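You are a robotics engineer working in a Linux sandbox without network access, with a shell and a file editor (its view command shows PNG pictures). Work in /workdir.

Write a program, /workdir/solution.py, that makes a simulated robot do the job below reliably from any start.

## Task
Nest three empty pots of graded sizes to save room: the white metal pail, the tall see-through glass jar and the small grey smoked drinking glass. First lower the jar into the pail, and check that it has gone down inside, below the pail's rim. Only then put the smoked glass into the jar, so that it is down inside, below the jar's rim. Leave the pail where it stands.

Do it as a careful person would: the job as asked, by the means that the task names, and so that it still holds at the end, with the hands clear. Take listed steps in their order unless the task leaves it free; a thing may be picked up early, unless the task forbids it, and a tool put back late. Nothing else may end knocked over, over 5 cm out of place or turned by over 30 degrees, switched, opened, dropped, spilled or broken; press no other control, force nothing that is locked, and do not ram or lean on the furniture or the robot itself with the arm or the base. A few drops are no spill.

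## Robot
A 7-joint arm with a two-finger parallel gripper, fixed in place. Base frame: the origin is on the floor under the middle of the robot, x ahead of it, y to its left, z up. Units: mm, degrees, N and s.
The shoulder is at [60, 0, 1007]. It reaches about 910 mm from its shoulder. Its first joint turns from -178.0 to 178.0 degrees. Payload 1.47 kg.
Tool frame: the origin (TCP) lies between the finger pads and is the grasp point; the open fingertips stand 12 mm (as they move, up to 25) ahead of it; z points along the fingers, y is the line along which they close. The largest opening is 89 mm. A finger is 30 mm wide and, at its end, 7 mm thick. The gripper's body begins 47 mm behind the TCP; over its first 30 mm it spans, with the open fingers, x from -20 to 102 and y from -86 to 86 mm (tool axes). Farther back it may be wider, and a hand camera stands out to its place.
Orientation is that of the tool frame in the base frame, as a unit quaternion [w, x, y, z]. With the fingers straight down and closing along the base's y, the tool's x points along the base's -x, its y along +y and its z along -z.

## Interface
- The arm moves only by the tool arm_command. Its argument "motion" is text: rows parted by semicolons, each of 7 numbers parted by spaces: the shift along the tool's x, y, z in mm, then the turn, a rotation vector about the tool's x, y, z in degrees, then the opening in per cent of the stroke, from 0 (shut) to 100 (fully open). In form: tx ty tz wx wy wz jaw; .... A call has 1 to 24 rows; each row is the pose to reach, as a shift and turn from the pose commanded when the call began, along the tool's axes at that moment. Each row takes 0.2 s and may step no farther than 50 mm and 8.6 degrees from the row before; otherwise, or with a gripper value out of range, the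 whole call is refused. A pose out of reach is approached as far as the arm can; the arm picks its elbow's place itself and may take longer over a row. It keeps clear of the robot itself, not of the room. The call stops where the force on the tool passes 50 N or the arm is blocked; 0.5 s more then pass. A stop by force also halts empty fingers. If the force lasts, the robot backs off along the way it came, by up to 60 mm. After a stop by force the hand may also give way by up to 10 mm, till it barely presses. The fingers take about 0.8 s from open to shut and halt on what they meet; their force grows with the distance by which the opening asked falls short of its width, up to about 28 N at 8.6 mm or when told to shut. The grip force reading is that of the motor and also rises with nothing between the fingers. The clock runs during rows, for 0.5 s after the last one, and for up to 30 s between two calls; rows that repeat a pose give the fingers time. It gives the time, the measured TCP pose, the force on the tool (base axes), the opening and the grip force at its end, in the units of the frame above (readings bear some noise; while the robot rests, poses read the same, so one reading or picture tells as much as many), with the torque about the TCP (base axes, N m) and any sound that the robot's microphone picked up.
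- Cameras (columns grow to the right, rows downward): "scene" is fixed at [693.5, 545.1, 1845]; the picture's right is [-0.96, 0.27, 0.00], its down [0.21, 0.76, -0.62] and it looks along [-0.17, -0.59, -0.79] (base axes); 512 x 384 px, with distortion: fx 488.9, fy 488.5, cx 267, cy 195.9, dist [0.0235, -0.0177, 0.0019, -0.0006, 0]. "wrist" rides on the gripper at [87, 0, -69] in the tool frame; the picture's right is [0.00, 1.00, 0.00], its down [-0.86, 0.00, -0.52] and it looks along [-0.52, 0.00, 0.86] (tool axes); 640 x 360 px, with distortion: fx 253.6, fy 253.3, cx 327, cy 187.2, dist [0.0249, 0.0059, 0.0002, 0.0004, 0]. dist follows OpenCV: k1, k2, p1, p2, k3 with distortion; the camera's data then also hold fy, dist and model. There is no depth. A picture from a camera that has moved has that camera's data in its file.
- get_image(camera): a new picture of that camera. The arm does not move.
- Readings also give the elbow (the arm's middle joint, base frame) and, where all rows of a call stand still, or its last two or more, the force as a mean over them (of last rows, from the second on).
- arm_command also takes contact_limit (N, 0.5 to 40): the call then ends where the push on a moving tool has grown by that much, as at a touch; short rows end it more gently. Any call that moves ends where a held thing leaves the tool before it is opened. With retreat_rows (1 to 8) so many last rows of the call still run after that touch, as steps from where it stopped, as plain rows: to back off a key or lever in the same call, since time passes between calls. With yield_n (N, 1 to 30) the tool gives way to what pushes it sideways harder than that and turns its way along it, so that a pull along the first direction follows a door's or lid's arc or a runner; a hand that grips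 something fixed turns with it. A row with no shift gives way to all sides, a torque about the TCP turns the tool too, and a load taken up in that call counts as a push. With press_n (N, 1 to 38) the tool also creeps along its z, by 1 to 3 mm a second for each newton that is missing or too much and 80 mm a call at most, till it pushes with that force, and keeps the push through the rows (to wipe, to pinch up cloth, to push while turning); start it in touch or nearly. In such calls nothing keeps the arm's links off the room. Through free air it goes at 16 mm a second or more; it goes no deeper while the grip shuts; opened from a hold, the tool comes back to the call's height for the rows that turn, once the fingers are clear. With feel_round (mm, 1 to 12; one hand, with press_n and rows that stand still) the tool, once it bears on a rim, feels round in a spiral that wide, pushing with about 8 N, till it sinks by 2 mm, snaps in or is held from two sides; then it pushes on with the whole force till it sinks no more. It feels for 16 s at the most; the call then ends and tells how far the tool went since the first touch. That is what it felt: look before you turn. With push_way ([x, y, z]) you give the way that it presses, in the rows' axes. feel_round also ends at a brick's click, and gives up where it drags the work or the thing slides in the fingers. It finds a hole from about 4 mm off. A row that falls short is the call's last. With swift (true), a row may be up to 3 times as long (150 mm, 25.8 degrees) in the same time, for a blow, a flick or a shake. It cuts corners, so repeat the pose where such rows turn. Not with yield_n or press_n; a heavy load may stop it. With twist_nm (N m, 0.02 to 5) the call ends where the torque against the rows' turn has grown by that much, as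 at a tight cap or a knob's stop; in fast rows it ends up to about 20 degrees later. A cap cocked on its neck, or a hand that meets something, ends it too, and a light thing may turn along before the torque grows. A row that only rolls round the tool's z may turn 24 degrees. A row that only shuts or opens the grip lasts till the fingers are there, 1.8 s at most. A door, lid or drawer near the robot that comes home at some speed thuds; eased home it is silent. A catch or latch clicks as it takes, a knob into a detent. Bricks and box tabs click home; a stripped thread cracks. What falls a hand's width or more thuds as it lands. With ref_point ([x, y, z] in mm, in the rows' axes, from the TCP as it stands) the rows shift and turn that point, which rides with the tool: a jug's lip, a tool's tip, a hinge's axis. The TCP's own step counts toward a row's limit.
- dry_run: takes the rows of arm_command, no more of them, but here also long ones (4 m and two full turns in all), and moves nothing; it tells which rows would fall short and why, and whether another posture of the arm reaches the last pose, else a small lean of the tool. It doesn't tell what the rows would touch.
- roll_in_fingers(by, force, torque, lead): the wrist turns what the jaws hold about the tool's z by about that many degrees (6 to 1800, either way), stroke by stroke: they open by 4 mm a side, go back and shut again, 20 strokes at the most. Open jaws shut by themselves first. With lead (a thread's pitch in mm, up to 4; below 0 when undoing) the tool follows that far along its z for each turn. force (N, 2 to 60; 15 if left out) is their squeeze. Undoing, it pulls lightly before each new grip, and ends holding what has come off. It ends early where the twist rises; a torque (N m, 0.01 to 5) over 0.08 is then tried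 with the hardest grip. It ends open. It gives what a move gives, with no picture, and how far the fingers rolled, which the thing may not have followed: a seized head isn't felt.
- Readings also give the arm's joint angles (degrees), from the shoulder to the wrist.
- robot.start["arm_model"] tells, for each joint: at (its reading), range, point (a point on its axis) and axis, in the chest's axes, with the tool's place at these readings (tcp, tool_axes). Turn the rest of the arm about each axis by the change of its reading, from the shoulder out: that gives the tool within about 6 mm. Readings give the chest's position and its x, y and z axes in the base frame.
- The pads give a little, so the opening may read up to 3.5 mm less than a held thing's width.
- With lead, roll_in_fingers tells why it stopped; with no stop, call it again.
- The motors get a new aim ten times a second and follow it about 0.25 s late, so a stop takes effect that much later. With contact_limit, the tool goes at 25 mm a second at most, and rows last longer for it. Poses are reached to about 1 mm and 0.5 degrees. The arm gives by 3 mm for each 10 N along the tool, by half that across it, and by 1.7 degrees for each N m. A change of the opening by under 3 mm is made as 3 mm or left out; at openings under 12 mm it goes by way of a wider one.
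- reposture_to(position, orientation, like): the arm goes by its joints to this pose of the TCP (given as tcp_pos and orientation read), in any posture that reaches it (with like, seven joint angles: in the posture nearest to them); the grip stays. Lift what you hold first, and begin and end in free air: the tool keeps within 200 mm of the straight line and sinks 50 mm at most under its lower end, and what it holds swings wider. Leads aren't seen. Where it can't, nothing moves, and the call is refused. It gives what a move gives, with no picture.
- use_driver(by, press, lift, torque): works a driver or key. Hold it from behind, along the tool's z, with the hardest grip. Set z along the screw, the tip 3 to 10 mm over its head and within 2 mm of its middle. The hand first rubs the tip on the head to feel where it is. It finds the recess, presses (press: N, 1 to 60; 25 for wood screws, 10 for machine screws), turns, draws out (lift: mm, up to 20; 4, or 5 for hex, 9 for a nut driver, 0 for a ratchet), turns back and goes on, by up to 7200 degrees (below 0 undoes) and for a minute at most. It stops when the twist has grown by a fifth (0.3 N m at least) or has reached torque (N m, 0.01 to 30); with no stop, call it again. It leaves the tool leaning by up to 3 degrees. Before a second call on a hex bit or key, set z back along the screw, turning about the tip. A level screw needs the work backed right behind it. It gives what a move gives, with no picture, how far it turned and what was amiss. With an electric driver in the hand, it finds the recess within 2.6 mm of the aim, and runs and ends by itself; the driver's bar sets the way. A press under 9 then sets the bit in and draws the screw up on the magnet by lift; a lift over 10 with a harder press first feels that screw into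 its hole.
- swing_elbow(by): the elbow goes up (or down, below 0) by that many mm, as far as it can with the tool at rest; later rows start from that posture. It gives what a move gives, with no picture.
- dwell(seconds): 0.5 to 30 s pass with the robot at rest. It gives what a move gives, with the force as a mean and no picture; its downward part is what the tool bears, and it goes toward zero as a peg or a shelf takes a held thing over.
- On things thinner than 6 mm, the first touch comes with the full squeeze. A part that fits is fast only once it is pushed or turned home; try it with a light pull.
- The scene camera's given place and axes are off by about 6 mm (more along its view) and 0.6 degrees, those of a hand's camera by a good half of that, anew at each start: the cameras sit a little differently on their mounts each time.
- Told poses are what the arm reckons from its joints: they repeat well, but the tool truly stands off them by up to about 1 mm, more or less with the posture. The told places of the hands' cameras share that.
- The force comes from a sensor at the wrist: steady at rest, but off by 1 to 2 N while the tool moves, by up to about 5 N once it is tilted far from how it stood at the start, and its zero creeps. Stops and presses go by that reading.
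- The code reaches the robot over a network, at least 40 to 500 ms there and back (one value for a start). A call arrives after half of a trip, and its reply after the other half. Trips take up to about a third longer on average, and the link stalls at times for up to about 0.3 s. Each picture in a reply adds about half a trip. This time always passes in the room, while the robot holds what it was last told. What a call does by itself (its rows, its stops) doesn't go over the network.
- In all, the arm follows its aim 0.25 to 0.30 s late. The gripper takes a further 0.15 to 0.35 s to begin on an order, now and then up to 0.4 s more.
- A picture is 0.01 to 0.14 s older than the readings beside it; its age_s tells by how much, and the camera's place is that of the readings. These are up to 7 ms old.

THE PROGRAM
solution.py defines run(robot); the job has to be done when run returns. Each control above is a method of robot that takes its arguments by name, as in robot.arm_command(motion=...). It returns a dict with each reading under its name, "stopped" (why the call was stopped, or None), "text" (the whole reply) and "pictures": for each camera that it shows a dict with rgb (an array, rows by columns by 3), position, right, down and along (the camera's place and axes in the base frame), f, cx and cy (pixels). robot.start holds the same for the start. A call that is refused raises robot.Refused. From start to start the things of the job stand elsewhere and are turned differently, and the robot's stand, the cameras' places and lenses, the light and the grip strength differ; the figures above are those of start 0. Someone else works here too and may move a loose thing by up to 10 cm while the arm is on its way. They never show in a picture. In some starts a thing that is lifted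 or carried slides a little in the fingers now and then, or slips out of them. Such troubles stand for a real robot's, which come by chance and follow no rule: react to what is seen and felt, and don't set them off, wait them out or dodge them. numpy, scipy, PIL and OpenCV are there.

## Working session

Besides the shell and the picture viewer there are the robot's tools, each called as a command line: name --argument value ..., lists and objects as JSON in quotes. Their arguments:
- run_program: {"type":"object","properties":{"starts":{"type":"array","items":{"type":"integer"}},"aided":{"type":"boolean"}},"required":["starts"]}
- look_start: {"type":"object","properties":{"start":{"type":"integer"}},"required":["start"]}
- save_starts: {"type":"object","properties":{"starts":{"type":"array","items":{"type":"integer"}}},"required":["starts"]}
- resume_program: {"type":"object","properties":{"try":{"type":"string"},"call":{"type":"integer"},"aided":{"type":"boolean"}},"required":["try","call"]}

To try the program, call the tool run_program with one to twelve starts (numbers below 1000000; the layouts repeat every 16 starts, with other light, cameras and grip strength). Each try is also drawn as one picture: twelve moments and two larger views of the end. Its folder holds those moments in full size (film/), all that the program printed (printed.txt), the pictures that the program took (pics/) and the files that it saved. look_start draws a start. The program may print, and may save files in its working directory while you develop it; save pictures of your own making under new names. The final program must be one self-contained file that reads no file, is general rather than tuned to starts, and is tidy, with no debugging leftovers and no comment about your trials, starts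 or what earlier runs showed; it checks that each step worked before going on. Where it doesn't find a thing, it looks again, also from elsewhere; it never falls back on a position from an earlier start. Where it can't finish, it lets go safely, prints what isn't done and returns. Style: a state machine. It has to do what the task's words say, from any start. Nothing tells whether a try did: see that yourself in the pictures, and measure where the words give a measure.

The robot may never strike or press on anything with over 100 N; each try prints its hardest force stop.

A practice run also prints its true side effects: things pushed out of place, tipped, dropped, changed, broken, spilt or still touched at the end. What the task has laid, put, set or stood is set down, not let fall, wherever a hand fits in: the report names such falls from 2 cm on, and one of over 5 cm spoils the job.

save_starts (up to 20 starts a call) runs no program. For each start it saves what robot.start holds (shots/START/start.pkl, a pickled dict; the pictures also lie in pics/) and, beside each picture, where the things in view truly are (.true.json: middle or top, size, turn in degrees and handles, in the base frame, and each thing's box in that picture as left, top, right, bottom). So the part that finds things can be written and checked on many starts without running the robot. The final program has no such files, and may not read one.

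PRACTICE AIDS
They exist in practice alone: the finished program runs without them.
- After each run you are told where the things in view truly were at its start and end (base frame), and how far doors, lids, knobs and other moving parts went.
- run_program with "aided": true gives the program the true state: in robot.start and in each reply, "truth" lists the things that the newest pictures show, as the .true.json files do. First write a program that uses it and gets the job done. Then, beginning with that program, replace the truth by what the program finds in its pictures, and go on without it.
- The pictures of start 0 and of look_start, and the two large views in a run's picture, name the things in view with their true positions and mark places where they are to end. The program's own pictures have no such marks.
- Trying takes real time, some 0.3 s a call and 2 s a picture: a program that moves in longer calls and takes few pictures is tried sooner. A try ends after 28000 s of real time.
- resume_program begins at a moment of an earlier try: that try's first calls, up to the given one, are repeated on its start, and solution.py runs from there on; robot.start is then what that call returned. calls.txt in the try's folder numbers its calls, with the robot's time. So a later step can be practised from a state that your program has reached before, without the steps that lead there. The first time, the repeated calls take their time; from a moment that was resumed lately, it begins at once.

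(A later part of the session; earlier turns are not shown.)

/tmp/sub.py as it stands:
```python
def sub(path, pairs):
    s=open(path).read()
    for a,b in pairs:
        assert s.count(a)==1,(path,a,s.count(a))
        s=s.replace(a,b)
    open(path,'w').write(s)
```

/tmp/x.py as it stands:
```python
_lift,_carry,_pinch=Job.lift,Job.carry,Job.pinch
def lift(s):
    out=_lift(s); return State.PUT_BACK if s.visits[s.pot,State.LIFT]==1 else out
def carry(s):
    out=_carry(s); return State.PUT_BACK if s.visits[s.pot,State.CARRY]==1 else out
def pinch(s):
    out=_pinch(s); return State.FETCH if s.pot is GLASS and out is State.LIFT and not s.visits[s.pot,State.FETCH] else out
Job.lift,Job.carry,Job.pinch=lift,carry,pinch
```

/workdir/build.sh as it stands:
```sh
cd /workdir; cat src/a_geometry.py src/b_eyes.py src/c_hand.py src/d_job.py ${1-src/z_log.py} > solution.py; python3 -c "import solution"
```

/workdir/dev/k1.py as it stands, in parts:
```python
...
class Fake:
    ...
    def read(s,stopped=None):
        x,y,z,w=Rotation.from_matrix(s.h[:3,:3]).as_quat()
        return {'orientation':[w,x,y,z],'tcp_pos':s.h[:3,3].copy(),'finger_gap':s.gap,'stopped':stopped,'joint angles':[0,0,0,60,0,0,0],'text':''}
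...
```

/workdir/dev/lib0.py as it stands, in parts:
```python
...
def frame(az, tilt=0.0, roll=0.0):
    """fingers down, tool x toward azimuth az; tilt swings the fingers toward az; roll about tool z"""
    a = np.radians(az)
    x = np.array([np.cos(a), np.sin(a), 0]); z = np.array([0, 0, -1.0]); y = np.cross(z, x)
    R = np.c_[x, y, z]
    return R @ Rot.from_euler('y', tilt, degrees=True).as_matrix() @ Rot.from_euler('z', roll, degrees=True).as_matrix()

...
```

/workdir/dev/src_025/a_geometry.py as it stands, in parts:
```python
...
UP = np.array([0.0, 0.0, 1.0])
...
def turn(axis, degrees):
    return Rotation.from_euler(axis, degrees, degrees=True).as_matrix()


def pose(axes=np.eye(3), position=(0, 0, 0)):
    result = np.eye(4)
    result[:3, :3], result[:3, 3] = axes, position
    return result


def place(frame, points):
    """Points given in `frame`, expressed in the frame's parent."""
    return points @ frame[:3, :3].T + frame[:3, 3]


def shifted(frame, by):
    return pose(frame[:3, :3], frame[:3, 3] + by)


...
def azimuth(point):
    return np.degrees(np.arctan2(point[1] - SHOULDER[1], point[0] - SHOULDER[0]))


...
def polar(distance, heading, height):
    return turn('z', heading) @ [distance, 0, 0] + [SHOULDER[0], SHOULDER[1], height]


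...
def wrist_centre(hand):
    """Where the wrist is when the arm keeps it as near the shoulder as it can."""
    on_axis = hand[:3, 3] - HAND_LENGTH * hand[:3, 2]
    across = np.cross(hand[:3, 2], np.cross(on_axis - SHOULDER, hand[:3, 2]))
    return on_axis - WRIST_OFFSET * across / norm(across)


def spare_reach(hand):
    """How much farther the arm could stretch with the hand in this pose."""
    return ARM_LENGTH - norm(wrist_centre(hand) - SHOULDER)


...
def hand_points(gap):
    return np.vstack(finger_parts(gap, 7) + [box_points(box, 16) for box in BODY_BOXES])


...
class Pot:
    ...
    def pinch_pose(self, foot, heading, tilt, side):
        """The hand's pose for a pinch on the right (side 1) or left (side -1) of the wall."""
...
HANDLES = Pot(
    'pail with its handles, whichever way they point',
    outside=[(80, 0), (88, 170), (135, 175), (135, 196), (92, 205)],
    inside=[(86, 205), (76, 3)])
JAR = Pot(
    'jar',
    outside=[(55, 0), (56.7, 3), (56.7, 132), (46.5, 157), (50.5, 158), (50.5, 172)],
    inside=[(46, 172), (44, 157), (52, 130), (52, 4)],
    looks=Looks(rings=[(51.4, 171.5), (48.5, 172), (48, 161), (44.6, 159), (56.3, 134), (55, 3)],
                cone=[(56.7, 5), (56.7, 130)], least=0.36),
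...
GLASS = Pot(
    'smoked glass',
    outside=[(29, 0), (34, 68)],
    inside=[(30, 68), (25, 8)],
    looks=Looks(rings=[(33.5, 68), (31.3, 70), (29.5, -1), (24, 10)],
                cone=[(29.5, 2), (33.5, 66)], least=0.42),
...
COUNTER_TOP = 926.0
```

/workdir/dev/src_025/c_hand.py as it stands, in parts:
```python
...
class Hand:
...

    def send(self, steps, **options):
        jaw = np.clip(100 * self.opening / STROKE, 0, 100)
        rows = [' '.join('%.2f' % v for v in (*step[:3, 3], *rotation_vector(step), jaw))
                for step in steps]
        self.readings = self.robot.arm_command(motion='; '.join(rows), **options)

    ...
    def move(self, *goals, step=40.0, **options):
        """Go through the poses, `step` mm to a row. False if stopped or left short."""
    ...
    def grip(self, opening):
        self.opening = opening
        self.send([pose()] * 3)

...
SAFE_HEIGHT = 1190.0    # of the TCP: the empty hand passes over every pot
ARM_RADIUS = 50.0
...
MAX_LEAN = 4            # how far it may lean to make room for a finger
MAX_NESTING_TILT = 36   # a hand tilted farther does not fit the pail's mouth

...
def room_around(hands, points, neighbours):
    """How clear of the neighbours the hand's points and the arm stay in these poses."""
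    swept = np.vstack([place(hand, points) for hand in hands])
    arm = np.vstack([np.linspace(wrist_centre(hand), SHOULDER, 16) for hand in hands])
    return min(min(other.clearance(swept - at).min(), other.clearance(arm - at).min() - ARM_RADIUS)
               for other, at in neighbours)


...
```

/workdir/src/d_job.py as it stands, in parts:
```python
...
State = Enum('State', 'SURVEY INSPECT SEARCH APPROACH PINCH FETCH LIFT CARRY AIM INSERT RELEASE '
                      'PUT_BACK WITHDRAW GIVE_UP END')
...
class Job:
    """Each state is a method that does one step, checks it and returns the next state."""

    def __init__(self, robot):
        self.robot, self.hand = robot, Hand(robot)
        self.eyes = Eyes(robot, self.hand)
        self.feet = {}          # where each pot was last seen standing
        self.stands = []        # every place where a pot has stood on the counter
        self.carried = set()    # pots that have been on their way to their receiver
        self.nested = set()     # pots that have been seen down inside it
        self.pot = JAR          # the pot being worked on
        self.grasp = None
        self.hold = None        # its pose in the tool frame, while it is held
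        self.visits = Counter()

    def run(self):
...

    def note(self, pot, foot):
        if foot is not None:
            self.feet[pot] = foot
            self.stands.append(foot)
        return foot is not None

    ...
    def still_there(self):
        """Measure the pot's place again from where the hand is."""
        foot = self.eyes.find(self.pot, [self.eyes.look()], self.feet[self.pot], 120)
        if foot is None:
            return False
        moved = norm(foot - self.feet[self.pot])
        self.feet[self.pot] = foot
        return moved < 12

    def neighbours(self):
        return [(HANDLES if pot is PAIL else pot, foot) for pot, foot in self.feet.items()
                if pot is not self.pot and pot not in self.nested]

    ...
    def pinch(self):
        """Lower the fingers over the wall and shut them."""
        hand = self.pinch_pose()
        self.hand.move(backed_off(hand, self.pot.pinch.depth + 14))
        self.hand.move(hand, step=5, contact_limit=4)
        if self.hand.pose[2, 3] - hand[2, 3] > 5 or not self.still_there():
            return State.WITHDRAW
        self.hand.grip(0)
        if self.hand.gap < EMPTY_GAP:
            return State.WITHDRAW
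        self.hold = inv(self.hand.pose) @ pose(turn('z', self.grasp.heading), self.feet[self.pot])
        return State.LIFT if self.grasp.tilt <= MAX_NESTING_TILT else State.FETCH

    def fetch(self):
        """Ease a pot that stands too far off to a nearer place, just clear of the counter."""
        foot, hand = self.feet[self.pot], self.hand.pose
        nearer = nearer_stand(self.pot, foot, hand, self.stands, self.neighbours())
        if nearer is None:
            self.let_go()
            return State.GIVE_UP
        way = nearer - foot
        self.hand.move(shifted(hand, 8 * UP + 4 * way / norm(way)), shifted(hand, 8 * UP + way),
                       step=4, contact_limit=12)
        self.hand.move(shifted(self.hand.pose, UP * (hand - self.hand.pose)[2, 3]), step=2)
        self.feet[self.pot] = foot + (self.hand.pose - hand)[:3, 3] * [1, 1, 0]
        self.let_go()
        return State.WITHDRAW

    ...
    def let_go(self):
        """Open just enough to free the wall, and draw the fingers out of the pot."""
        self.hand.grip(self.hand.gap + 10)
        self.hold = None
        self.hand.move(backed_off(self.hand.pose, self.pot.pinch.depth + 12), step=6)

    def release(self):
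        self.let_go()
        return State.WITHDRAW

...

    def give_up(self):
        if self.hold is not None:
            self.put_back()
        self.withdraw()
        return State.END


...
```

View /workdir/dev/v/a.png

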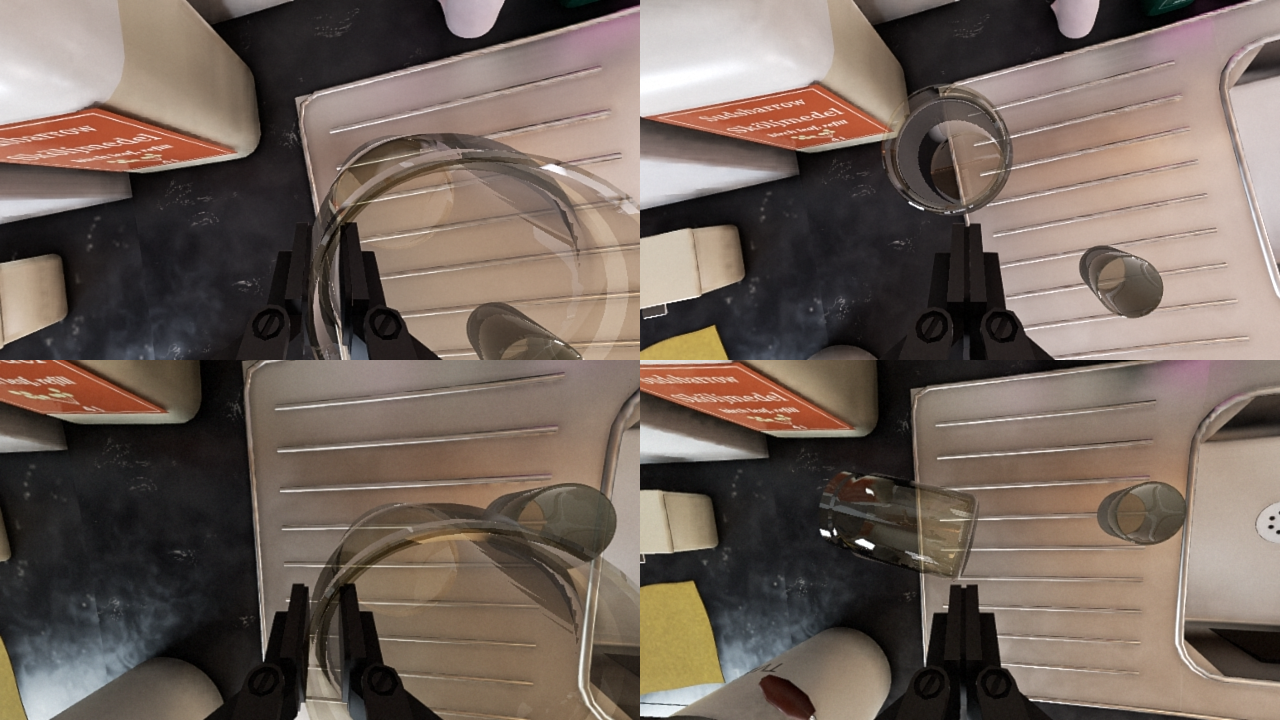

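```bash
cd /workdir && cat > dev/topple.py <<'EOF'
_carry,_survey=Job.carry,Job.survey
def carry(s):
    if s.pot is not WHICH or s.visits[s.pot,State.CARRY]>1: return _carry(s)
    rng=np.random.default_rng(int(abs(s.robot.start['pictures']['wrist']['f'])*1000)%99991)
    pot,foot=s.pot,s.feet[s.pot]; s.carried.add(pot)
    d=s.grasp.heading-90*s.grasp.side+s.grasp.side*rng.uniform(*SPREAD)
    m=turn('z',d)[:,0]; edge=foot+m*pot.outside[0,0]; H=s.hand.pose
    base=pose(turn('z',s.grasp.heading),foot)@inv(s.hold)
    def lean(a,up):
        R=Rotation.from_rotvec(np.cross(UP,m)*a,degrees=True).as_matrix()
        return shifted(pose(R,edge-R@edge)@base,UP*up)
    s.hand.move(*[lean(a,6) for a in np.linspace(0,48 if pot is JAR else 62,8)],step=20)
    s.hand.grip(s.hand.gap+25); s.hold=None
    s.hand.move(s.hand.pose@pose(position=(0,0,-70)),step=45)
    s.robot.dwell(seconds=3)
    print('toppled toward %.0f'%(d-azimuth(foot)))
    return State.WITHDRAW
def survey(s):
    return State.END if s.stands and STOP else _survey(s)
Job.carry,Job.survey=carry,survey
EOF
echo "WHICH,STOP,SPREAD=JAR,True,(-50,30)" > /tmp/x.py; sh build.sh "src/z_log.py dev/topple.py /tmp/x.py"
```

```text
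(no output)
```

run_program --starts '[402,404,407,409,413,414]' --aided true

```text
start 402: the program ran to its end; ended at 69 s after 43 calls; force stops 0; side effects: none; picture: runs/027_start402/film.png
truly, at the start (base frame, mm): tall glass jar middle [624.0, -284.0, 1013.0], turned -21.0 degrees; detergent pail middle [624.0, 155.0, 1028.0], turned -74.0 degrees; smoked glass middle [811.0, -299.0, 961.0], turned 83.0 degrees
truly, at the end (base frame, mm): tall glass jar middle [608.0, -182.0, 981.0], turned 13.0 degrees; detergent pail middle [624.0, 155.0, 1028.0], turned -74.0 degrees; smoked glass middle [811.0, -299.0, 961.0], turned 83.0 degrees
truly, parts that move: cream hinged tin lid turns from 0 (shut) to 105 (open) degrees: -0 at the start, -0 to -0 on the way, -0 at the end
toppled toward 127
Not done: the jar down inside the pail, below its rim.
Not done: the smoked glass down inside the jar, below its rim.
surv insp sear appr pinc lift carr with insp sear surv

start 404: the program ran to its end; ended at 85 s after 51 calls; force stops 0; side effects: powder pail was pushed out of place; picture: runs/027_start404/film.png
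truly, at the start (base frame, mm): tall glass jar middle [557.0, 13.0, 1013.0], turned -156.0 degrees; detergent pail middle [456.0, 342.0, 1028.0], turned -77.0 degrees; smoked glass middle [726.0, -42.0, 961.0], turned 44.0 degrees
truly, at the end (base frame, mm): tall glass jar middle [459.0, 162.0, 981.0], turned -95.0 degrees; detergent pail middle [438.0, 402.0, 1028.0], turned -90.0 degrees; smoked glass middle [726.0, -42.0, 961.0], turned 44.0 degrees
toppled toward 128
Not done: the jar down inside the pail, below its rim.
Not done: the smoked glass down inside the jar, below its rim.
surv insp sear appr with sear appr pinc lift carr with insp sear surv

start 407: the program ran to its end; ended at 68 s after 43 calls; force stops 0; side effects: powder pail was pushed out of place; picture: runs/027_start407/film.png
truly, at the start (base frame, mm): tall glass jar middle [555.0, -418.0, 1013.0], turned -136.0 degrees; detergent pail middle [575.0, -112.0, 1028.0], turned 98.0 degrees; smoked glass middle [456.0, -597.0, 961.0], turned 180.0 degrees
truly, at the end (base frame, mm): tall glass jar middle [485.0, -210.0, 981.0], turned -132.0 degrees; detergent pail middle [592.0, 4.0, 1028.0], turned 98.0 degrees; smoked glass middle [456.0, -597.0, 961.0], turned 180.0 degrees; pink hand towel middle [716.0, -700.0, 1142.0], its own corners [[715.0, -698.0, 1424.0], [777.0, -653.0, 1113.0], [710.0, -704.0, 928.0], [770.0, -710.0, 1059.0]], 9% lying open; sealed softener can middle [892.0, -430.0, 1066.0], turned -138.0 degrees
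truly, parts that move: cream hinged tin lid turns from 0 (shut) to 105 (open) degrees: -0 at the start, -0 to -0 on the way, -0 at the end; green soap dispenser pump slides from 0 (shut) to 13 (open) mm: -0 at the start, -0 to -0 on the way, -0 at the end
toppled toward 127
Not done: the jar down inside the pail, below its rim.
Not done: the smoked glass down inside the jar, below its rim.
surv insp sear appr pinc lift carr with insp sear surv

start 409: the program ran to its end; ended at 77 s after 43 calls; force stops 0; side effects: powder pail was pushed out of place; picture: runs/027_start409/film.png
truly, at the start (base frame, mm): tall glass jar middle [738.0, 66.0, 1013.0], turned 6.0 degrees; detergent pail middle [482.0, 305.0, 1028.0], turned 110.0 degrees; smoked glass middle [728.0, -89.0, 961.0], turned -89.0 degrees
truly, at the end (base frame, mm): tall glass jar middle [585.0, 167.0, 981.0], turned 82.0 degrees; detergent pail middle [405.0, 360.0, 1028.0], turned 98.0 degrees; smoked glass middle [728.0, -89.0, 961.0], turned -89.0 degrees; pink hand towel middle [1001.0, 11.0, 1142.0], its own corners [[999.0, 12.0, 1424.0], [1012.0, 87.0, 1113.0], [1000.0, 4.0, 928.0], [1047.0, 42.0, 1059.0]], 9% lying open; green soap dispenser pump middle [966.0, -138.0, 1092.0], slid to -0.0 (shut 0.0, open 13.0); pink soap dispenser pump middle [966.0, -215.0, 1096.0], slid to -0.0 (shut 0.0, open 13.0); green soap dispenser middle [978.0, -138.0, 997.0], turned -90.0 degrees; sealed softener can middle [935.0, 327.0, 1066.0], turned -93.0 degrees
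truly, parts that move: green soap dispenser pump slides from 0 (shut) to 13 (open) mm: -0 at the start, -0 to -0 on the way, -0 at the end; pink soap dispenser pump slides from 0 (shut) to 13 (open) mm: -0 at the start, -0 to -0 on the way, -0 at the end; cream hinged tin lid turns from 0 (shut) to 105 (open) degrees: -0 at the start, -0 to -0 on the way, -0 at the end
toppled toward 127
Not done: the jar down inside the pail, below its rim.
Not done: the smoked glass down inside the jar, below its rim.
surv insp sear appr pinc lift carr with insp sear surv

start 413: the program ran to its end; ended at 143 s after 94 calls; force stops 1, the hardest at 50 N; side effects: none; picture: runs/027_start413/film.png
truly, at the start (base frame, mm): tall glass jar middle [722.0, -200.0, 1013.0], turned -42.0 degrees; detergent pail middle [580.0, 104.0, 1028.0], turned 56.0 degrees; smoked glass middle [782.0, -341.0, 961.0], turned 31.0 degrees
truly, at the end (base frame, mm): tall glass jar middle [579.0, 102.0, 1015.0], turned -1.0 degrees; detergent pail middle [571.0, 118.0, 1028.0], turned 54.0 degrees; smoked glass middle [580.0, 113.0, 967.0], turned 64.0 degrees
truly, parts that move: green soap dispenser pump slides from 0 (shut) to 13 (open) mm: -0 at the start, -0 to -0 on the way, -0 at the end
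toppled toward 127
Done: the jar down inside the pail, below its rim.
Done: the smoked glass down inside the jar, below its rim.
surv insp sear appr pinc lift carr with insp sear appr pinc lift carr aim inse rele with insp sear appr pinc lift carr aim inse rele with insp

start 414: the program ran to its end; ended at 74 s after 51 calls; force stops 0; side effects: powder pail was pushed out of place; picture: runs/027_start414/film.png
truly, at the start (base frame, mm): tall glass jar middle [587.0, -126.0, 1013.0], turned -81.0 degrees; detergent pail middle [564.0, 141.0, 1028.0], turned 64.0 degrees; smoked glass middle [800.0, -260.0, 961.0], turned 138.0 degrees
truly, at the end (base frame, mm): tall glass jar middle [556.0, -81.0, 981.0], turned -142.0 degrees; detergent pail middle [533.0, 223.0, 1028.0], turned 51.0 degrees; smoked glass middle [800.0, -260.0, 961.0], turned 138.0 degrees; pink hand towel middle [1051.0, -189.0, 1142.0], its own corners [[1049.0, -188.0, 1424.0], [1062.0, -113.0, 1113.0], [1050.0, -196.0, 928.0], [1097.0, -158.0, 1059.0]], 9% lying open; green soap dispenser pump middle [1016.0, -338.0, 1092.0], slid to -0.0 (shut 0.0, open 13.0)
truly, parts that move: green soap dispenser pump slides from 0 (shut) to 13 (open) mm: -0 at the start, -0 to -0 on the way, -0 at the end; pink soap dispenser pump slides from 0 (shut) to 13 (open) mm: -0 at the start, -0 to -0 on the way, -0 at the end
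toppled toward 127
Not done: the jar down inside the pail, below its rim.
Not done: the smoked glass down inside the jar, below its rim.
surv insp sear appr with sear appr pinc lift carr with insp sear surv
```

```bash
cd /workdir && cat > dev/r1.py <<'EOF'
import time,sys
exec(open('/workdir/src/a_geometry.py').read()+open('/workdir/src/c_hand.py').read())
LAY=[((663,13),(741,-8),(695,-20)),((485,16),(763,-9),(504,-12)),((585,15),(631,-27),(808,-22)),((753,14),(766,-11),(688,-25)),((523,41),(497,1),(667,-4)),((583,10),(781,-10),(564,-10)),((519,19),(770,-12),(662,-21)),((527,-12),(648,-40),(716,-56)),((599,65),(648,35),(781,26)),((521,36),(681,6),(674,-8)),((687,63),(714,34),(666,20)),((694,14),(794,-9),(614,-9)),((466,25),(727,-8),(655,-21)),((530,11),(692,-17),(798,-25)),((523,16),(542,-13),(784,-19)),((584,5),(761,-13),(699,-29))]
def plan_righting(pot,lying,neighbours):
    points=hand_points(pot.pinch.opening); options=[]
    edge=place(lying,np.array([pot.outside[0,0],0,0])); hinge=lying[:3,1]; angle=np.degrees(np.arccos(lying[2,2]))
    for heading,tilt,side in itertools.product(range(-90,91,15),pot.pinch.tilts[::2],(1,-1)):
        hand=lying@pot.pinch_pose(np.zeros(3),heading,tilt,side)
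        if hand[2,2]>-0.35: continue
        before=hand@pose(position=-UP*(pot.pinch.depth+25))
        high=shifted(before,UP*(SAFE_HEIGHT-50-before[2,3]))
        if min(spare_reach(p) for p in (hand,before))<4 or place(hand,points)[:,2].min()<COUNTER_TOP+4: continue
        end=Rotation.from_rotvec(-hinge*angle,degrees=True).as_matrix()@hand[:3,:3]
        spin=(azimuth(edge)-np.degrees(np.arctan2(end[1,2],end[0,2]))+180)%360-180
        for frac in (1,0.5,0):
            way=[]
            for share in np.linspace(0,1,7):
                axes=turn('z',spin*frac*share)@Rotation.from_rotvec(-hinge*angle*share,degrees=True).as_matrix()
                way.append(pose(axes,edge-axes@edge)@hand)
            spare=min(spare_reach(p) for p in way)
            low=min(wrist_centre(p)[2] for p in way)-ARM_RADIUS-COUNTER_TOP
            if spare<4 or low<10: continue
            room=room_around([high,before,*way],points,neighbours)
            if room>4: options.append((min(room,30)+min(spare,30)-0.3*tilt,heading,tilt,side,round(spin*frac),round(room),round(spare),round(spare_reach(high))))
    return max(options) if options else None
rng=np.random.default_rng(0); ok=0;n=0
for lay in LAY:
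    P,J,G=[polar(r,a,COUNTER_TOP) for r,a in lay]; row=''
    for k in range(6):
        d=azimuth(J)+90+rng.uniform(-35,35); m=turn('z',d)[:,0]
        foot=J+m*rng.uniform(30,90)+turn('z',d+90)[:,0]*rng.uniform(-50,50)+UP*56.7
        if norm((foot+m*172-P)[:2])<110: row+=' hit '; n+=1; continue
        o=plan_righting(JAR,pose(turn('z',d)@turn('y',90),foot),[(HANDLES,P),(GLASS,G)]); n+=1; ok+=o is not None
        row+=' ---' if o is None else ' h%d,t%d,s%d'%(o[1],o[2],o[4])
    print(lay,row,flush=True)
print(ok,n)
EOF
time python3 dev/r1.py
```

```text
((663, 13), (741, -8), (695, -20))  --- --- hit  hit  hit  ---
((485, 16), (763, -9), (504, -12))  --- --- --- --- --- ---
((585, 15), (631, -27), (808, -22))  --- --- h-15,t70,s-38 --- --- ---
((753, 14), (766, -11), (688, -25))  --- --- --- --- --- ---
((523, 41), (497, 1), (667, -4))  --- --- h-15,t58,s0 --- --- h-15,t64,s0
((583, 10), (781, -10), (564, -10))  --- hit  --- --- --- ---
((519, 19), (770, -12), (662, -21))  --- --- --- --- --- ---
((527, -12), (648, -40), (716, -56))  --- --- --- --- hit  ---
((599, 65), (648, 35), (781, 26))  --- hit  --- --- --- ---
((521, 36), (681, 6), (674, -8))  --- --- --- --- --- hit 
((687, 63), (714, 34), (666, 20))  --- --- --- --- --- ---
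((694, 14), (794, -9), (614, -9))  hit  --- hit  --- --- ---
((466, 25), (727, -8), (655, -21))  --- --- --- --- --- ---
((530, 11), (692, -17), (798, -25))  --- hit  --- --- --- ---
((523, 16), (542, -13), (784, -19))  hit  --- hit  --- --- ---
((584, 5), (761, -13), (699, -29))  --- hit  hit  hit  hit  ---
3 96
real	0m12.645s
user	0m12.502s
sys	0m0.117s
```

```bash
cd /workdir && sed -e 's/\[(HANDLES,P),(GLASS,G)\]/[(GLASS,G+UP*2000)]/' -e 's/<110/<0/' dev/r1.py > /tmp/r2.py && python3 /tmp/r2.py | tail -9; sed -e 's/d=azimuth(J)+90/d=azimuth(J)-90/' dev/r1.py > /tmp/r3.py && python3 /tmp/r3.py | tail -1;  sed -e 's/\[(HANDLES,P),(GLASS,G)\]/[(PAIL,P),(GLASS,G)]/' dev/r1.py > /tmp/r4.py && python3 /tmp/r4.py | tail -1
```

```text
((599, 65), (648, 35), (781, 26))  h-60,t64,s0 h-15,t34,s-40 --- h-30,t34,s0 h-15,t34,s-46 ---
((521, 36), (681, 6), (674, -8))  h-45,t52,s-16 h-60,t64,s-11 h-45,t40,s-57 h-15,t46,s-55 h-30,t34,s-68 h-30,t34,s-74
((687, 63), (714, 34), (666, 20))  h-45,t58,s-64 h-60,t58,s-34 h-60,t70,s-8 h-15,t70,s-39 h-15,t58,s-38 h-15,t64,s-39
((694, 14), (794, -9), (614, -9))  --- --- --- --- --- ---
((466, 25), (727, -8), (655, -21))  h-15,t46,s-52 h-60,t58,s-39 --- h-60,t58,s-32 h-15,t64,s-42 h-45,t70,s-37
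((530, 11), (692, -17), (798, -25))  --- h-15,t34,s-40 --- h-60,t58,s0 h-60,t58,s-31 h-45,t40,s-54
((523, 16), (542, -13), (784, -19))  h15,t34,s-73 h-45,t40,s0 h30,t34,s0 h-45,t52,s0 h-30,t40,s0 h-60,t64,s1
((584, 5), (761, -13), (699, -29))  h-60,t58,s-19 h-45,t40,s-22 h-45,t40,s-57 h-45,t40,s-66 h-45,t40,s-62 h-60,t58,s-39
60 96
54 96
4 96
```

```bash
cd /workdir && echo "WHICH,STOP,SPREAD=JAR,False,(-50,30)" > /tmp/x.py; sh build.sh "src/z_log.py dev/topple.py /tmp/x.py"
```

```text
(no output)
```

run_program --starts '[402]'

```text
start 402: the program ran to its end; ended at 297 s after 148 calls; force stops 0; side effects: none; picture: runs/028_start402/film.png
truly, at the start (base frame, mm): tall glass jar middle [624.0, -284.0, 1013.0], turned -21.0 degrees; detergent pail middle [624.0, 155.0, 1028.0], turned -74.0 degrees; smoked glass middle [811.0, -299.0, 961.0], turned 83.0 degrees
truly, at the end (base frame, mm): tall glass jar middle [588.0, -137.0, 981.0], turned 53.0 degrees; detergent pail middle [624.0, 155.0, 1028.0], turned -74.0 degrees; smoked glass middle [811.0, -299.0, 961.0], turned 83.0 degrees
truly, parts that move: cream hinged tin lid turns from 0 (shut) to 105 (open) degrees: -0 at the start, -0 to -0 on the way, -0 at the end
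toppled toward 127
Not done: the jar down inside the pail, below its rim.
Not done: the smoked glass down inside the jar, below its rim.
surv insp sear appr pinc lift carr with insp sear surv insp sear surv insp sear surv insp sear surv insp sear with give
```

```bash
cd /workdir && sed -n '16,$p' runs/028_start402/trace.txt | cut -c1-120 | head -60; sh build.sh
```

```text
carry jar -> WITHDRAW | call 32 t 56.5 cpu 0.0 p [587.3, -72.5, 1087.8] gap 37.2 
withdraw jar -> INSPECT | call 33 t 62.1 cpu 0.0 p [544.1, -2.8, 1190.6] gap 37.2 
       37 find pail 1.05  [ 623.7  153.7 1028.5] 
       37 find_inside jar 0.32 NONE [ 627.1  148.7 1066.3] 
inspect jar -> SEARCH | call 37 t 66.5 cpu 0.4 p [588.7, 111.4, 1207.4] gap 88.5 
       39 find jar 0.23 NONE [ 626.6 -163.8 1012. ] 
       41 find jar 0.25 NONE [ 612.7 -150.2 1012. ] 
       43 find jar 0.24 NONE [ 617.8 -160.1 1012. ] 
search jar -> SURVEY | call 43 t 75.3 cpu 0.7 p [565.2, -296.1, 1247.5] gap 88.5 
       53 find pail 1.04  [ 622.2  152.3 1028.5] 
       53 find jar 0.21 NONE [ 419.9  -82.9 1012. ] 
       53 find smoked glass 0.75  [ 811.1 -301.7  960. ] 
       65 find pail 1.02  [ 623.   152.1 1028.5] 
       65 find jar 0.27 NONE [ 419.   -82.3 1012. ] 
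       65 find smoked glass 0.78  [ 811.4 -302.   960. ] 
survey jar -> INSPECT | call 65 t 111.6 cpu 21.1 p [266.6, 443.4, 1339.5] gap 88.5 
       69 find pail 0.97  [ 623.1  153.5 1028.5] 
       69 find_inside jar 0.36 NONE [628.9 140.  994.6] 
inspect jar -> SEARCH | call 69 t 131.8 cpu 0.5 p [589.5, 102.5, 1235.9] gap 88.5 
search jar -> SURVEY | call 69 t 131.8 cpu 0.0 p [589.5, 102.5, 1235.9] gap 88.5 
       79 find pail 1.05  [ 621.8  152.1 1028.5] 
       79 find jar 0.21 NONE [ 955.4  102.5 1012. ] 
       79 find smoked glass 0.75  [ 811.1 -301.7  960. ] 
       91 find pail 1.02  [ 622.7  152.1 1028.5] 
       91 find jar 0.26 NONE [ 418.7  -83.2 1012. ] 
       91 find smoked glass 0.78  [ 811.4 -302.   960. ] 
survey jar -> INSPECT | call 91 t 167.7 cpu 19.8 p [266.5, 443.7, 1340.1] gap 88.5 
       95 find pail 0.97  [ 623.6  153.3 1028.5] 
       95 find_inside jar 0.32 NONE [ 632.6  156.5 1028.2] 
inspect jar -> SEARCH | call 95 t 187.3 cpu 0.4 p [588.7, 106.6, 1221.5] gap 88.5 
search jar -> SURVEY | call 95 t 187.3 cpu 0.0 p [588.7, 106.6, 1221.5] gap 88.5 
       105 find pail 1.05  [ 621.9  152.  1028.5] 
       105 find jar 0.21 NONE [ 414.  -86. 1012.] 
       105 find smoked glass 0.75  [ 810.8 -302.   960. ] 
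       117 find pail 1.02  [ 622.1  151.6 1028.5] 
       117 find jar 0.26 NONE [ 419.   -81.3 1012. ] 
       117 find smoked glass 0.75  [ 810.5 -301.7  960. ] 
survey jar -> INSPECT | call 117 t 222.5 cpu 20.0 p [266.0, 444.1, 1338.9] gap 88.5 
       121 find pail 0.88  [ 622.7  153.1 1028.5] 
       121 find_inside jar 0.33 NONE [625.8 141.8 993.6] 
inspect jar -> SEARCH | call 121 t 241.3 cpu 0.4 p [587.0, 110.4, 1207.3] gap 88.5 
search jar -> SURVEY | call 121 t 241.3 cpu 0.0 p [587.0, 110.4, 1207.3] gap 88.5 
       131 find pail 1.05  [ 622.1  152.1 1028.5] 
       131 find jar 0.21 NONE [ 955.   102.5 1012. ] 
       131 find smoked glass 0.74  [ 811.4 -302.   960. ] 
       143 find pail 1.02  [ 623.   151.9 1028.5] 
       143 find jar 0.27 NONE [ 419.6  -82.9 1012. ] 
       143 find smoked glass 0.77  [ 811.4 -302.   960. ] 
survey jar -> INSPECT | call 143 t 276.2 cpu 19.3 p [266.3, 443.7, 1340.6] gap 88.5 
       147 find pail 0.96  [ 623.4  153.4 1028.5] 
       147 find_inside jar 0.37 NONE [616.4 157.8 983.5] 
inspect jar -> SEARCH | call 147 t 294.3 cpu 0.4 p [589.3, 100.8, 1237.1] gap 88.5 
search jar -> SURVEY | call 147 t 294.3 cpu 0.0 p [589.3, 100.8, 1237.1] gap 88.5 
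withdraw jar -> INSPECT | call 148 t 296.6 cpu 0.0 p [588.9, 100.9, 1235.5] gap 88.5 
give_up jar -> END | call 148 t 296.6 cpu 0.0 p [588.9, 100.9, 1235.5] gap 88.5 
```

resume_program --try "019_start103" --call 39

```text
start 103: the program ran to its end; ended at 346 s after 132 calls; force stops 0; side effects: glass jar was dropped, not set down; picture: runs/029_start103/film.png
truly, at the start (base frame, mm): tall glass jar middle [555.0, -418.0, 1013.0], turned -136.0 degrees; detergent pail middle [575.0, -112.0, 1028.0], turned 98.0 degrees; smoked glass middle [456.0, -597.0, 961.0], turned 180.0 degrees
truly, at the end (base frame, mm): tall glass jar middle [651.0, -395.0, 981.0], turned -59.0 degrees; detergent pail middle [575.0, -112.0, 1028.0], turned 98.0 degrees; smoked glass middle [456.0, -597.0, 961.0], turned 180.0 degrees
truly, parts that move: green soap dispenser pump slides from 0 (shut) to 13 (open) mm: -0 at the start, -0 to -0 on the way, -0 at the end; pink soap dispenser pump slides from 0 (shut) to 13 (open) mm: -0 at the start, -0 to -0 on the way, -0 at the end
Not done: the jar down inside the pail, below its rim.
Not done: the smoked glass down inside the jar, below its rim.
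surv insp sear surv insp sear surv insp sear surv insp sear surv insp sear with give
```

```bash
cd /workdir && python3 - <<'EOF'
exec(open('/tmp/sub.py').read())
sub('src/d_job.py',[
("""            self.let_go()
            return State.GIVE_UP
        way = nearer""","""            return State.LIFT
        way = nearer"""),
('''    """Each state is a method that does one step, checks it and returns the next state."""
''','''    """Each state is a method that does one step, checks it and returns the next state.

    After SURVEY, each pot goes through SEARCH, APPROACH, PINCH, LIFT, CARRY, AIM, INSERT, RELEASE
    and WITHDRAW. INSPECT turns to the glass only once it has seen the jar down inside the pail.
    A pot that is moved, badly held or lost is looked for and taken anew.
    """
'''),
("""    def release(self):
""","""    def release(self):
        \"\"\"Leave the pot in its receiver.\"\"\"
"""),
("""    def give_up(self):
""","""    def give_up(self):
        \"\"\"Set down whatever is held and take the hand away.\"\"\"
"""),
("""    def note(self, pot, foot):
""","""    def note(self, pot, foot):
        \"\"\"Remember where a pot was seen on the counter. False if it wasn't seen.\"\"\"
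"""),
("""    def neighbours(self):
""","""    def neighbours(self):
        \"\"\"The other pots on the counter, as (shape, foot) pairs.\"\"\"
"""),
('''        """Measure the pot's place again from where the hand is."""''','''        """Measure the pot's place again. False if it is gone or has been moved."""'''),
])
sub('src/c_hand.py',[
("""    def send(self, steps, **options):
""","""    def send(self, steps, **options):
        \"\"\"One call of the arm, with a row for each of the poses, which are in the tool frame.\"\"\"
"""),
("# a hand tilted farther does not fit the pail's mouth","# a hand tilted farther hardly fits the pail's mouth"),
])
EOF
sh build.sh ""; awk 'length>100{print FILENAME": "FNR": "length}' solution.py; python3 -m pyflakes solution.py 2>&1 | head; wc -l solution.py
for s in 13 50 116; do python3 dev/k1.py $s $((s+1)); done
python3 - <<'EOF'
import ast,re
s=open('/workdir/solution.py').read(); t=ast.parse(s)
names=[n.name for n in ast.walk(t) if isinstance(n,(ast.FunctionDef,ast.ClassDef))]+[x.id for n in t.body if isinstance(n,ast.Assign) for tg in n.targets for x in ast.walk(tg) if isinstance(x,ast.Name)]
print([n for n in set(names) if len(re.findall(r'\b'+n+r'\b',s))<2 and n.upper() not in s])
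EOF
sed -n '/-- motion/,/-- planning/p' solution.py; sed -n '/-- state machine/,/---- picking up/p' solution.py
```

```text
python3.13: No module named pyflakes
1007 solution.py
13 FAIL 768/-20 863/3 798/-4 spare {} room {} fetch 14 aim 0
50 OK   637/47 859/26 725/32 spare {} room {'approach:s': 2} fetch 3 aim 2
116 OK   785/-5 849/-37 703/-30 spare {} room {'release:j': -1} fetch 2 aim 2
['__call__']
# ------------------------------------------------------------------------------------ motion

class Hand:
    """Moves the tool by poses in the base frame and keeps the latest readings."""

    MAX_ROWS, MAX_TURN = 24, 7.5
    OVERSTRETCHED = 18.0    # under this reading the elbow has gone through its straight position

    def __init__(self, robot):
        self.robot, self.readings = robot, robot.start
        self.opening = STROKE

    @property
    def pose(self):
        w, x, y, z = self.readings['orientation']
        return pose(Rotation.from_quat([x, y, z, w]).as_matrix(), self.readings['tcp_pos'])

    @property
    def gap(self):
        return self.readings['finger_gap']

    def send(self, steps, **options):
        """One call of the arm, with a row for each of the poses, which are in the tool frame."""
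        jaw = np.clip(100 * self.opening / STROKE, 0, 100)
        rows = [' '.join('%.2f' % v for v in (*step[:3, 3], *rotation_vector(step), jaw))
                for step in steps]
        self.readings = self.robot.arm_command(motion='; '.join(rows), **options)

    def next_row(self, start, goal, step):
        """The first of the even rows that lead from start to goal, and how many there are."""
        for rows in itertools.count(max(1, int(norm((goal - start)[:3, 3]) / step))):
            aim = between(start, goal, 1 / rows)
            way = inv(start) @ aim
            if norm(way[:3, 3]) <= step and norm(rotation_vector(way)) <= self.MAX_TURN:
                return aim, rows

    def move(self, *goals, step=40.0, **options):
        """Go through the poses, `step` mm to a row. False if stopped or left short."""
        goals = list(goals)
        while goals:
            start = aim = self.pose
            steps = []
            while goals and len(steps) < self.MAX_ROWS:
                aim, rows = self.next_row(aim, goals[0], step)
                steps.append(inv(start) @ aim)
                if rows == 1:
                    goals.pop(0)
            self.send(steps, **options)
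            if self.readings['stopped']:
                return False
            self.mind_elbow()
            if norm((self.pose - aim)[:3, 3]) > 12:
                return False
        return True

    def grip(self, opening):
        self.opening = opening
        self.send([pose()] * 3)

    def reposture(self, goal, like):
        """Go to `goal` by the joints, in the posture nearest to `like`. False if refused."""
        x, y, z, w = Rotation.from_matrix(goal[:3, :3]).as_quat()
        try:
            self.readings = self.robot.reposture_to(
                position=goal[:3, 3].tolist(), orientation=[w, x, y, z], like=like)
        except self.robot.Refused:
            return False
        return True

    def unfold(self):
        """Take the elbow-up posture, camera outward, from which the whole counter is in reach."""
        for heading in (0, azimuth(self.pose[:3, 3]), 45, -45):
            goal = pose(hand_axes(heading, 25), polar(340, heading, 1330))
            if self.reposture(goal, like=[heading, -30, 0, 80, 0, 65, 0]):
                break

    def mind_elbow(self):
        """Bend an overstretched elbow back, or it would jam on the way in."""
        joints = list(self.readings['joint angles'])
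        if joints[3] < self.OVERSTRETCHED:
            joints[3] += 60
            self.reposture(self.pose, like=joints)


# ---------------------------------------------------------------------------------- planning
# ----------------------------------------------------------------------------- state machine

State = Enum('State', 'SURVEY INSPECT SEARCH APPROACH PINCH FETCH LIFT CARRY AIM INSERT RELEASE '
                      'PUT_BACK WITHDRAW GIVE_UP END')
# How often a state may be entered for one pot before the job is given up.
PATIENCE = {State.SURVEY: 5, State.INSPECT: 10, State.SEARCH: 20, State.PINCH: 14, State.AIM: 8,
            State.WITHDRAW: 30}
# Survey viewpoints as (distance from the shoulder, heading); later rounds look from elsewhere.
SURVEY_ROUNDS = (((400, 0), (400, 24), (400, 48), (400, -24), (400, -48)),
                 ((490, -65), (490, -35), (490, -12), (490, 12), (490, 35), (490, 65)))
COUNTER_AHEAD = polar(450, 0, COUNTER_TOP)
RECEIVER = {JAR: PAIL, GLASS: JAR}
LIFT_HEIGHT = 50.0      # of the trial lift
CARRY_RADIUS = 620.0    # out to here a pot can be carried high without tipping it
CARRY_HEIGHT = COUNTER_TOP + PAIL.height + 32
SAG = 30.0              # how much lower than measured a badly held pot may hang
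EMPTY_GAP = 2.0


class Job:
    """Each state is a method that does one step, checks it and returns the next state.

    After SURVEY, each pot goes through SEARCH, APPROACH, PINCH, LIFT, CARRY, AIM, INSERT, RELEASE
    and WITHDRAW. INSPECT turns to the glass only once it has seen the jar down inside the pail.
    A pot that is moved, badly held or lost is looked for and taken anew.
    """

    def __init__(self, robot):
        self.robot, self.hand = robot, Hand(robot)
        self.eyes = Eyes(robot, self.hand)
        self.feet = {}          # where each pot was last seen standing
        self.stands = []        # every place where a pot has stood on the counter
        self.carried = set()    # pots that have been on their way to their receiver
        self.nested = set()     # pots that have been seen down inside it
        self.pot = JAR          # the pot being worked on
        self.grasp = None
        self.hold = None        # its pose in the tool frame, while it is held
        self.visits = Counter()

    def run(self):
        state = State.SURVEY
        while state is not State.END:
            self.visits[self.pot, state] += 1
            if self.visits[self.pot, state] > PATIENCE.get(state, np.inf):
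                state = State.GIVE_UP
            try:
                state = getattr(self, state.name.lower())()
            except self.robot.Refused as refusal:
                print('The robot refused a move:', refusal)
                state = State.END if state is State.GIVE_UP else State.GIVE_UP
        for pot, receiver in RECEIVER.items():
            print(f'{"Done" if pot in self.nested else "Not done"}: '
                  f'the {pot.name} down inside the {receiver.name}, below its rim.')

    # ---- looking

    def standing(self, *but):
        """The known pots with their poses, as the eyes are told of them."""
        return [(pot, pose(position=foot)) for pot, foot in self.feet.items() if pot not in but]

    def note(self, pot, foot):
        """Remember where a pot was seen on the counter. False if it wasn't seen."""
        if foot is not None:
            self.feet[pot] = foot
            self.stands.append(foot)
        return foot is not None

    def survey(self):
        """Find every pot that stands on the counter."""
        again = bool(self.stands)
        self.hand.opening = STROKE
        if not again:
            self.hand.unfold()
        views = []
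        for viewpoints in SURVEY_ROUNDS:
            for distance, heading in viewpoints:
                self.hand.move(pose(hand_axes(heading, 50), polar(distance, heading, 1340)))
                views.append(self.eyes.look())
            self.eyes.calibrate(views)
            self.feet = {pot: self.feet[pot] for pot in self.nested}
            taken = []
            for pot in (PAIL, JAR, GLASS):
                if pot not in self.nested and self.note(
                        pot, self.eyes.find(pot, views, COUNTER_AHEAD, FARTHEST, avoid=taken)):
                    taken.append((self.feet[pot], pot.radius + 20))
            if len(self.feet) == 3 and not again:
                break
        return State.INSPECT if PAIL in self.feet else State.SURVEY

    def inspect(self):
        """Look into the pail from both sides, check what is down inside, choose the next pot."""
        self.hand.opening = STROKE
        distance = 250 - 15 * (self.visits[self.pot, State.INSPECT] % 3)
        views = []
        for lean in (16, -16):
            self.hand.move(viewpoint(self.feet[PAIL] + UP * JAR.height, distance, lean))
            views.append(self.eyes.look())
        if not self.note(PAIL, self.eyes.find(PAIL, views, self.feet[PAIL], 120)):
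            return State.SURVEY
        self.nested.clear()
        for pot, receiver in RECEIVER.items():
            self.pot, foot = pot, None
            if pot in self.carried:
                around = self.standing(pot, GLASS)
                foot = self.eyes.find_inside(pot, views, receiver, self.feet[receiver], around)
            if foot is None:
                return State.SEARCH
            if foot[2] + pot.height > self.feet[receiver][2] + receiver.height - 10:
                return State.GIVE_UP
            self.nested.add(pot)
            self.feet[pot] = np.append(foot[:2], self.feet[receiver][2] + receiver.floor)
        return State.END

    def search(self):
        """Look for the pot around the place where it last stood."""
        if self.pot not in self.feet:
            return State.SURVEY
        last = np.append(self.feet[self.pot][:2], COUNTER_TOP)
        pail = [(self.feet[PAIL], PAIL.radius + 20)]
        self.hand.opening = STROKE
        views = []
        for lean in (0, 14, -14):
            self.hand.move(viewpoint(last + UP * JAR.height, 260, lean))
            views.append(self.eyes.look())
            if self.note(self.pot, self.eyes.find(self.pot, views, last, 160, avoid=pail)):
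                return State.APPROACH
        return State.SURVEY

    # ---- picking up
```

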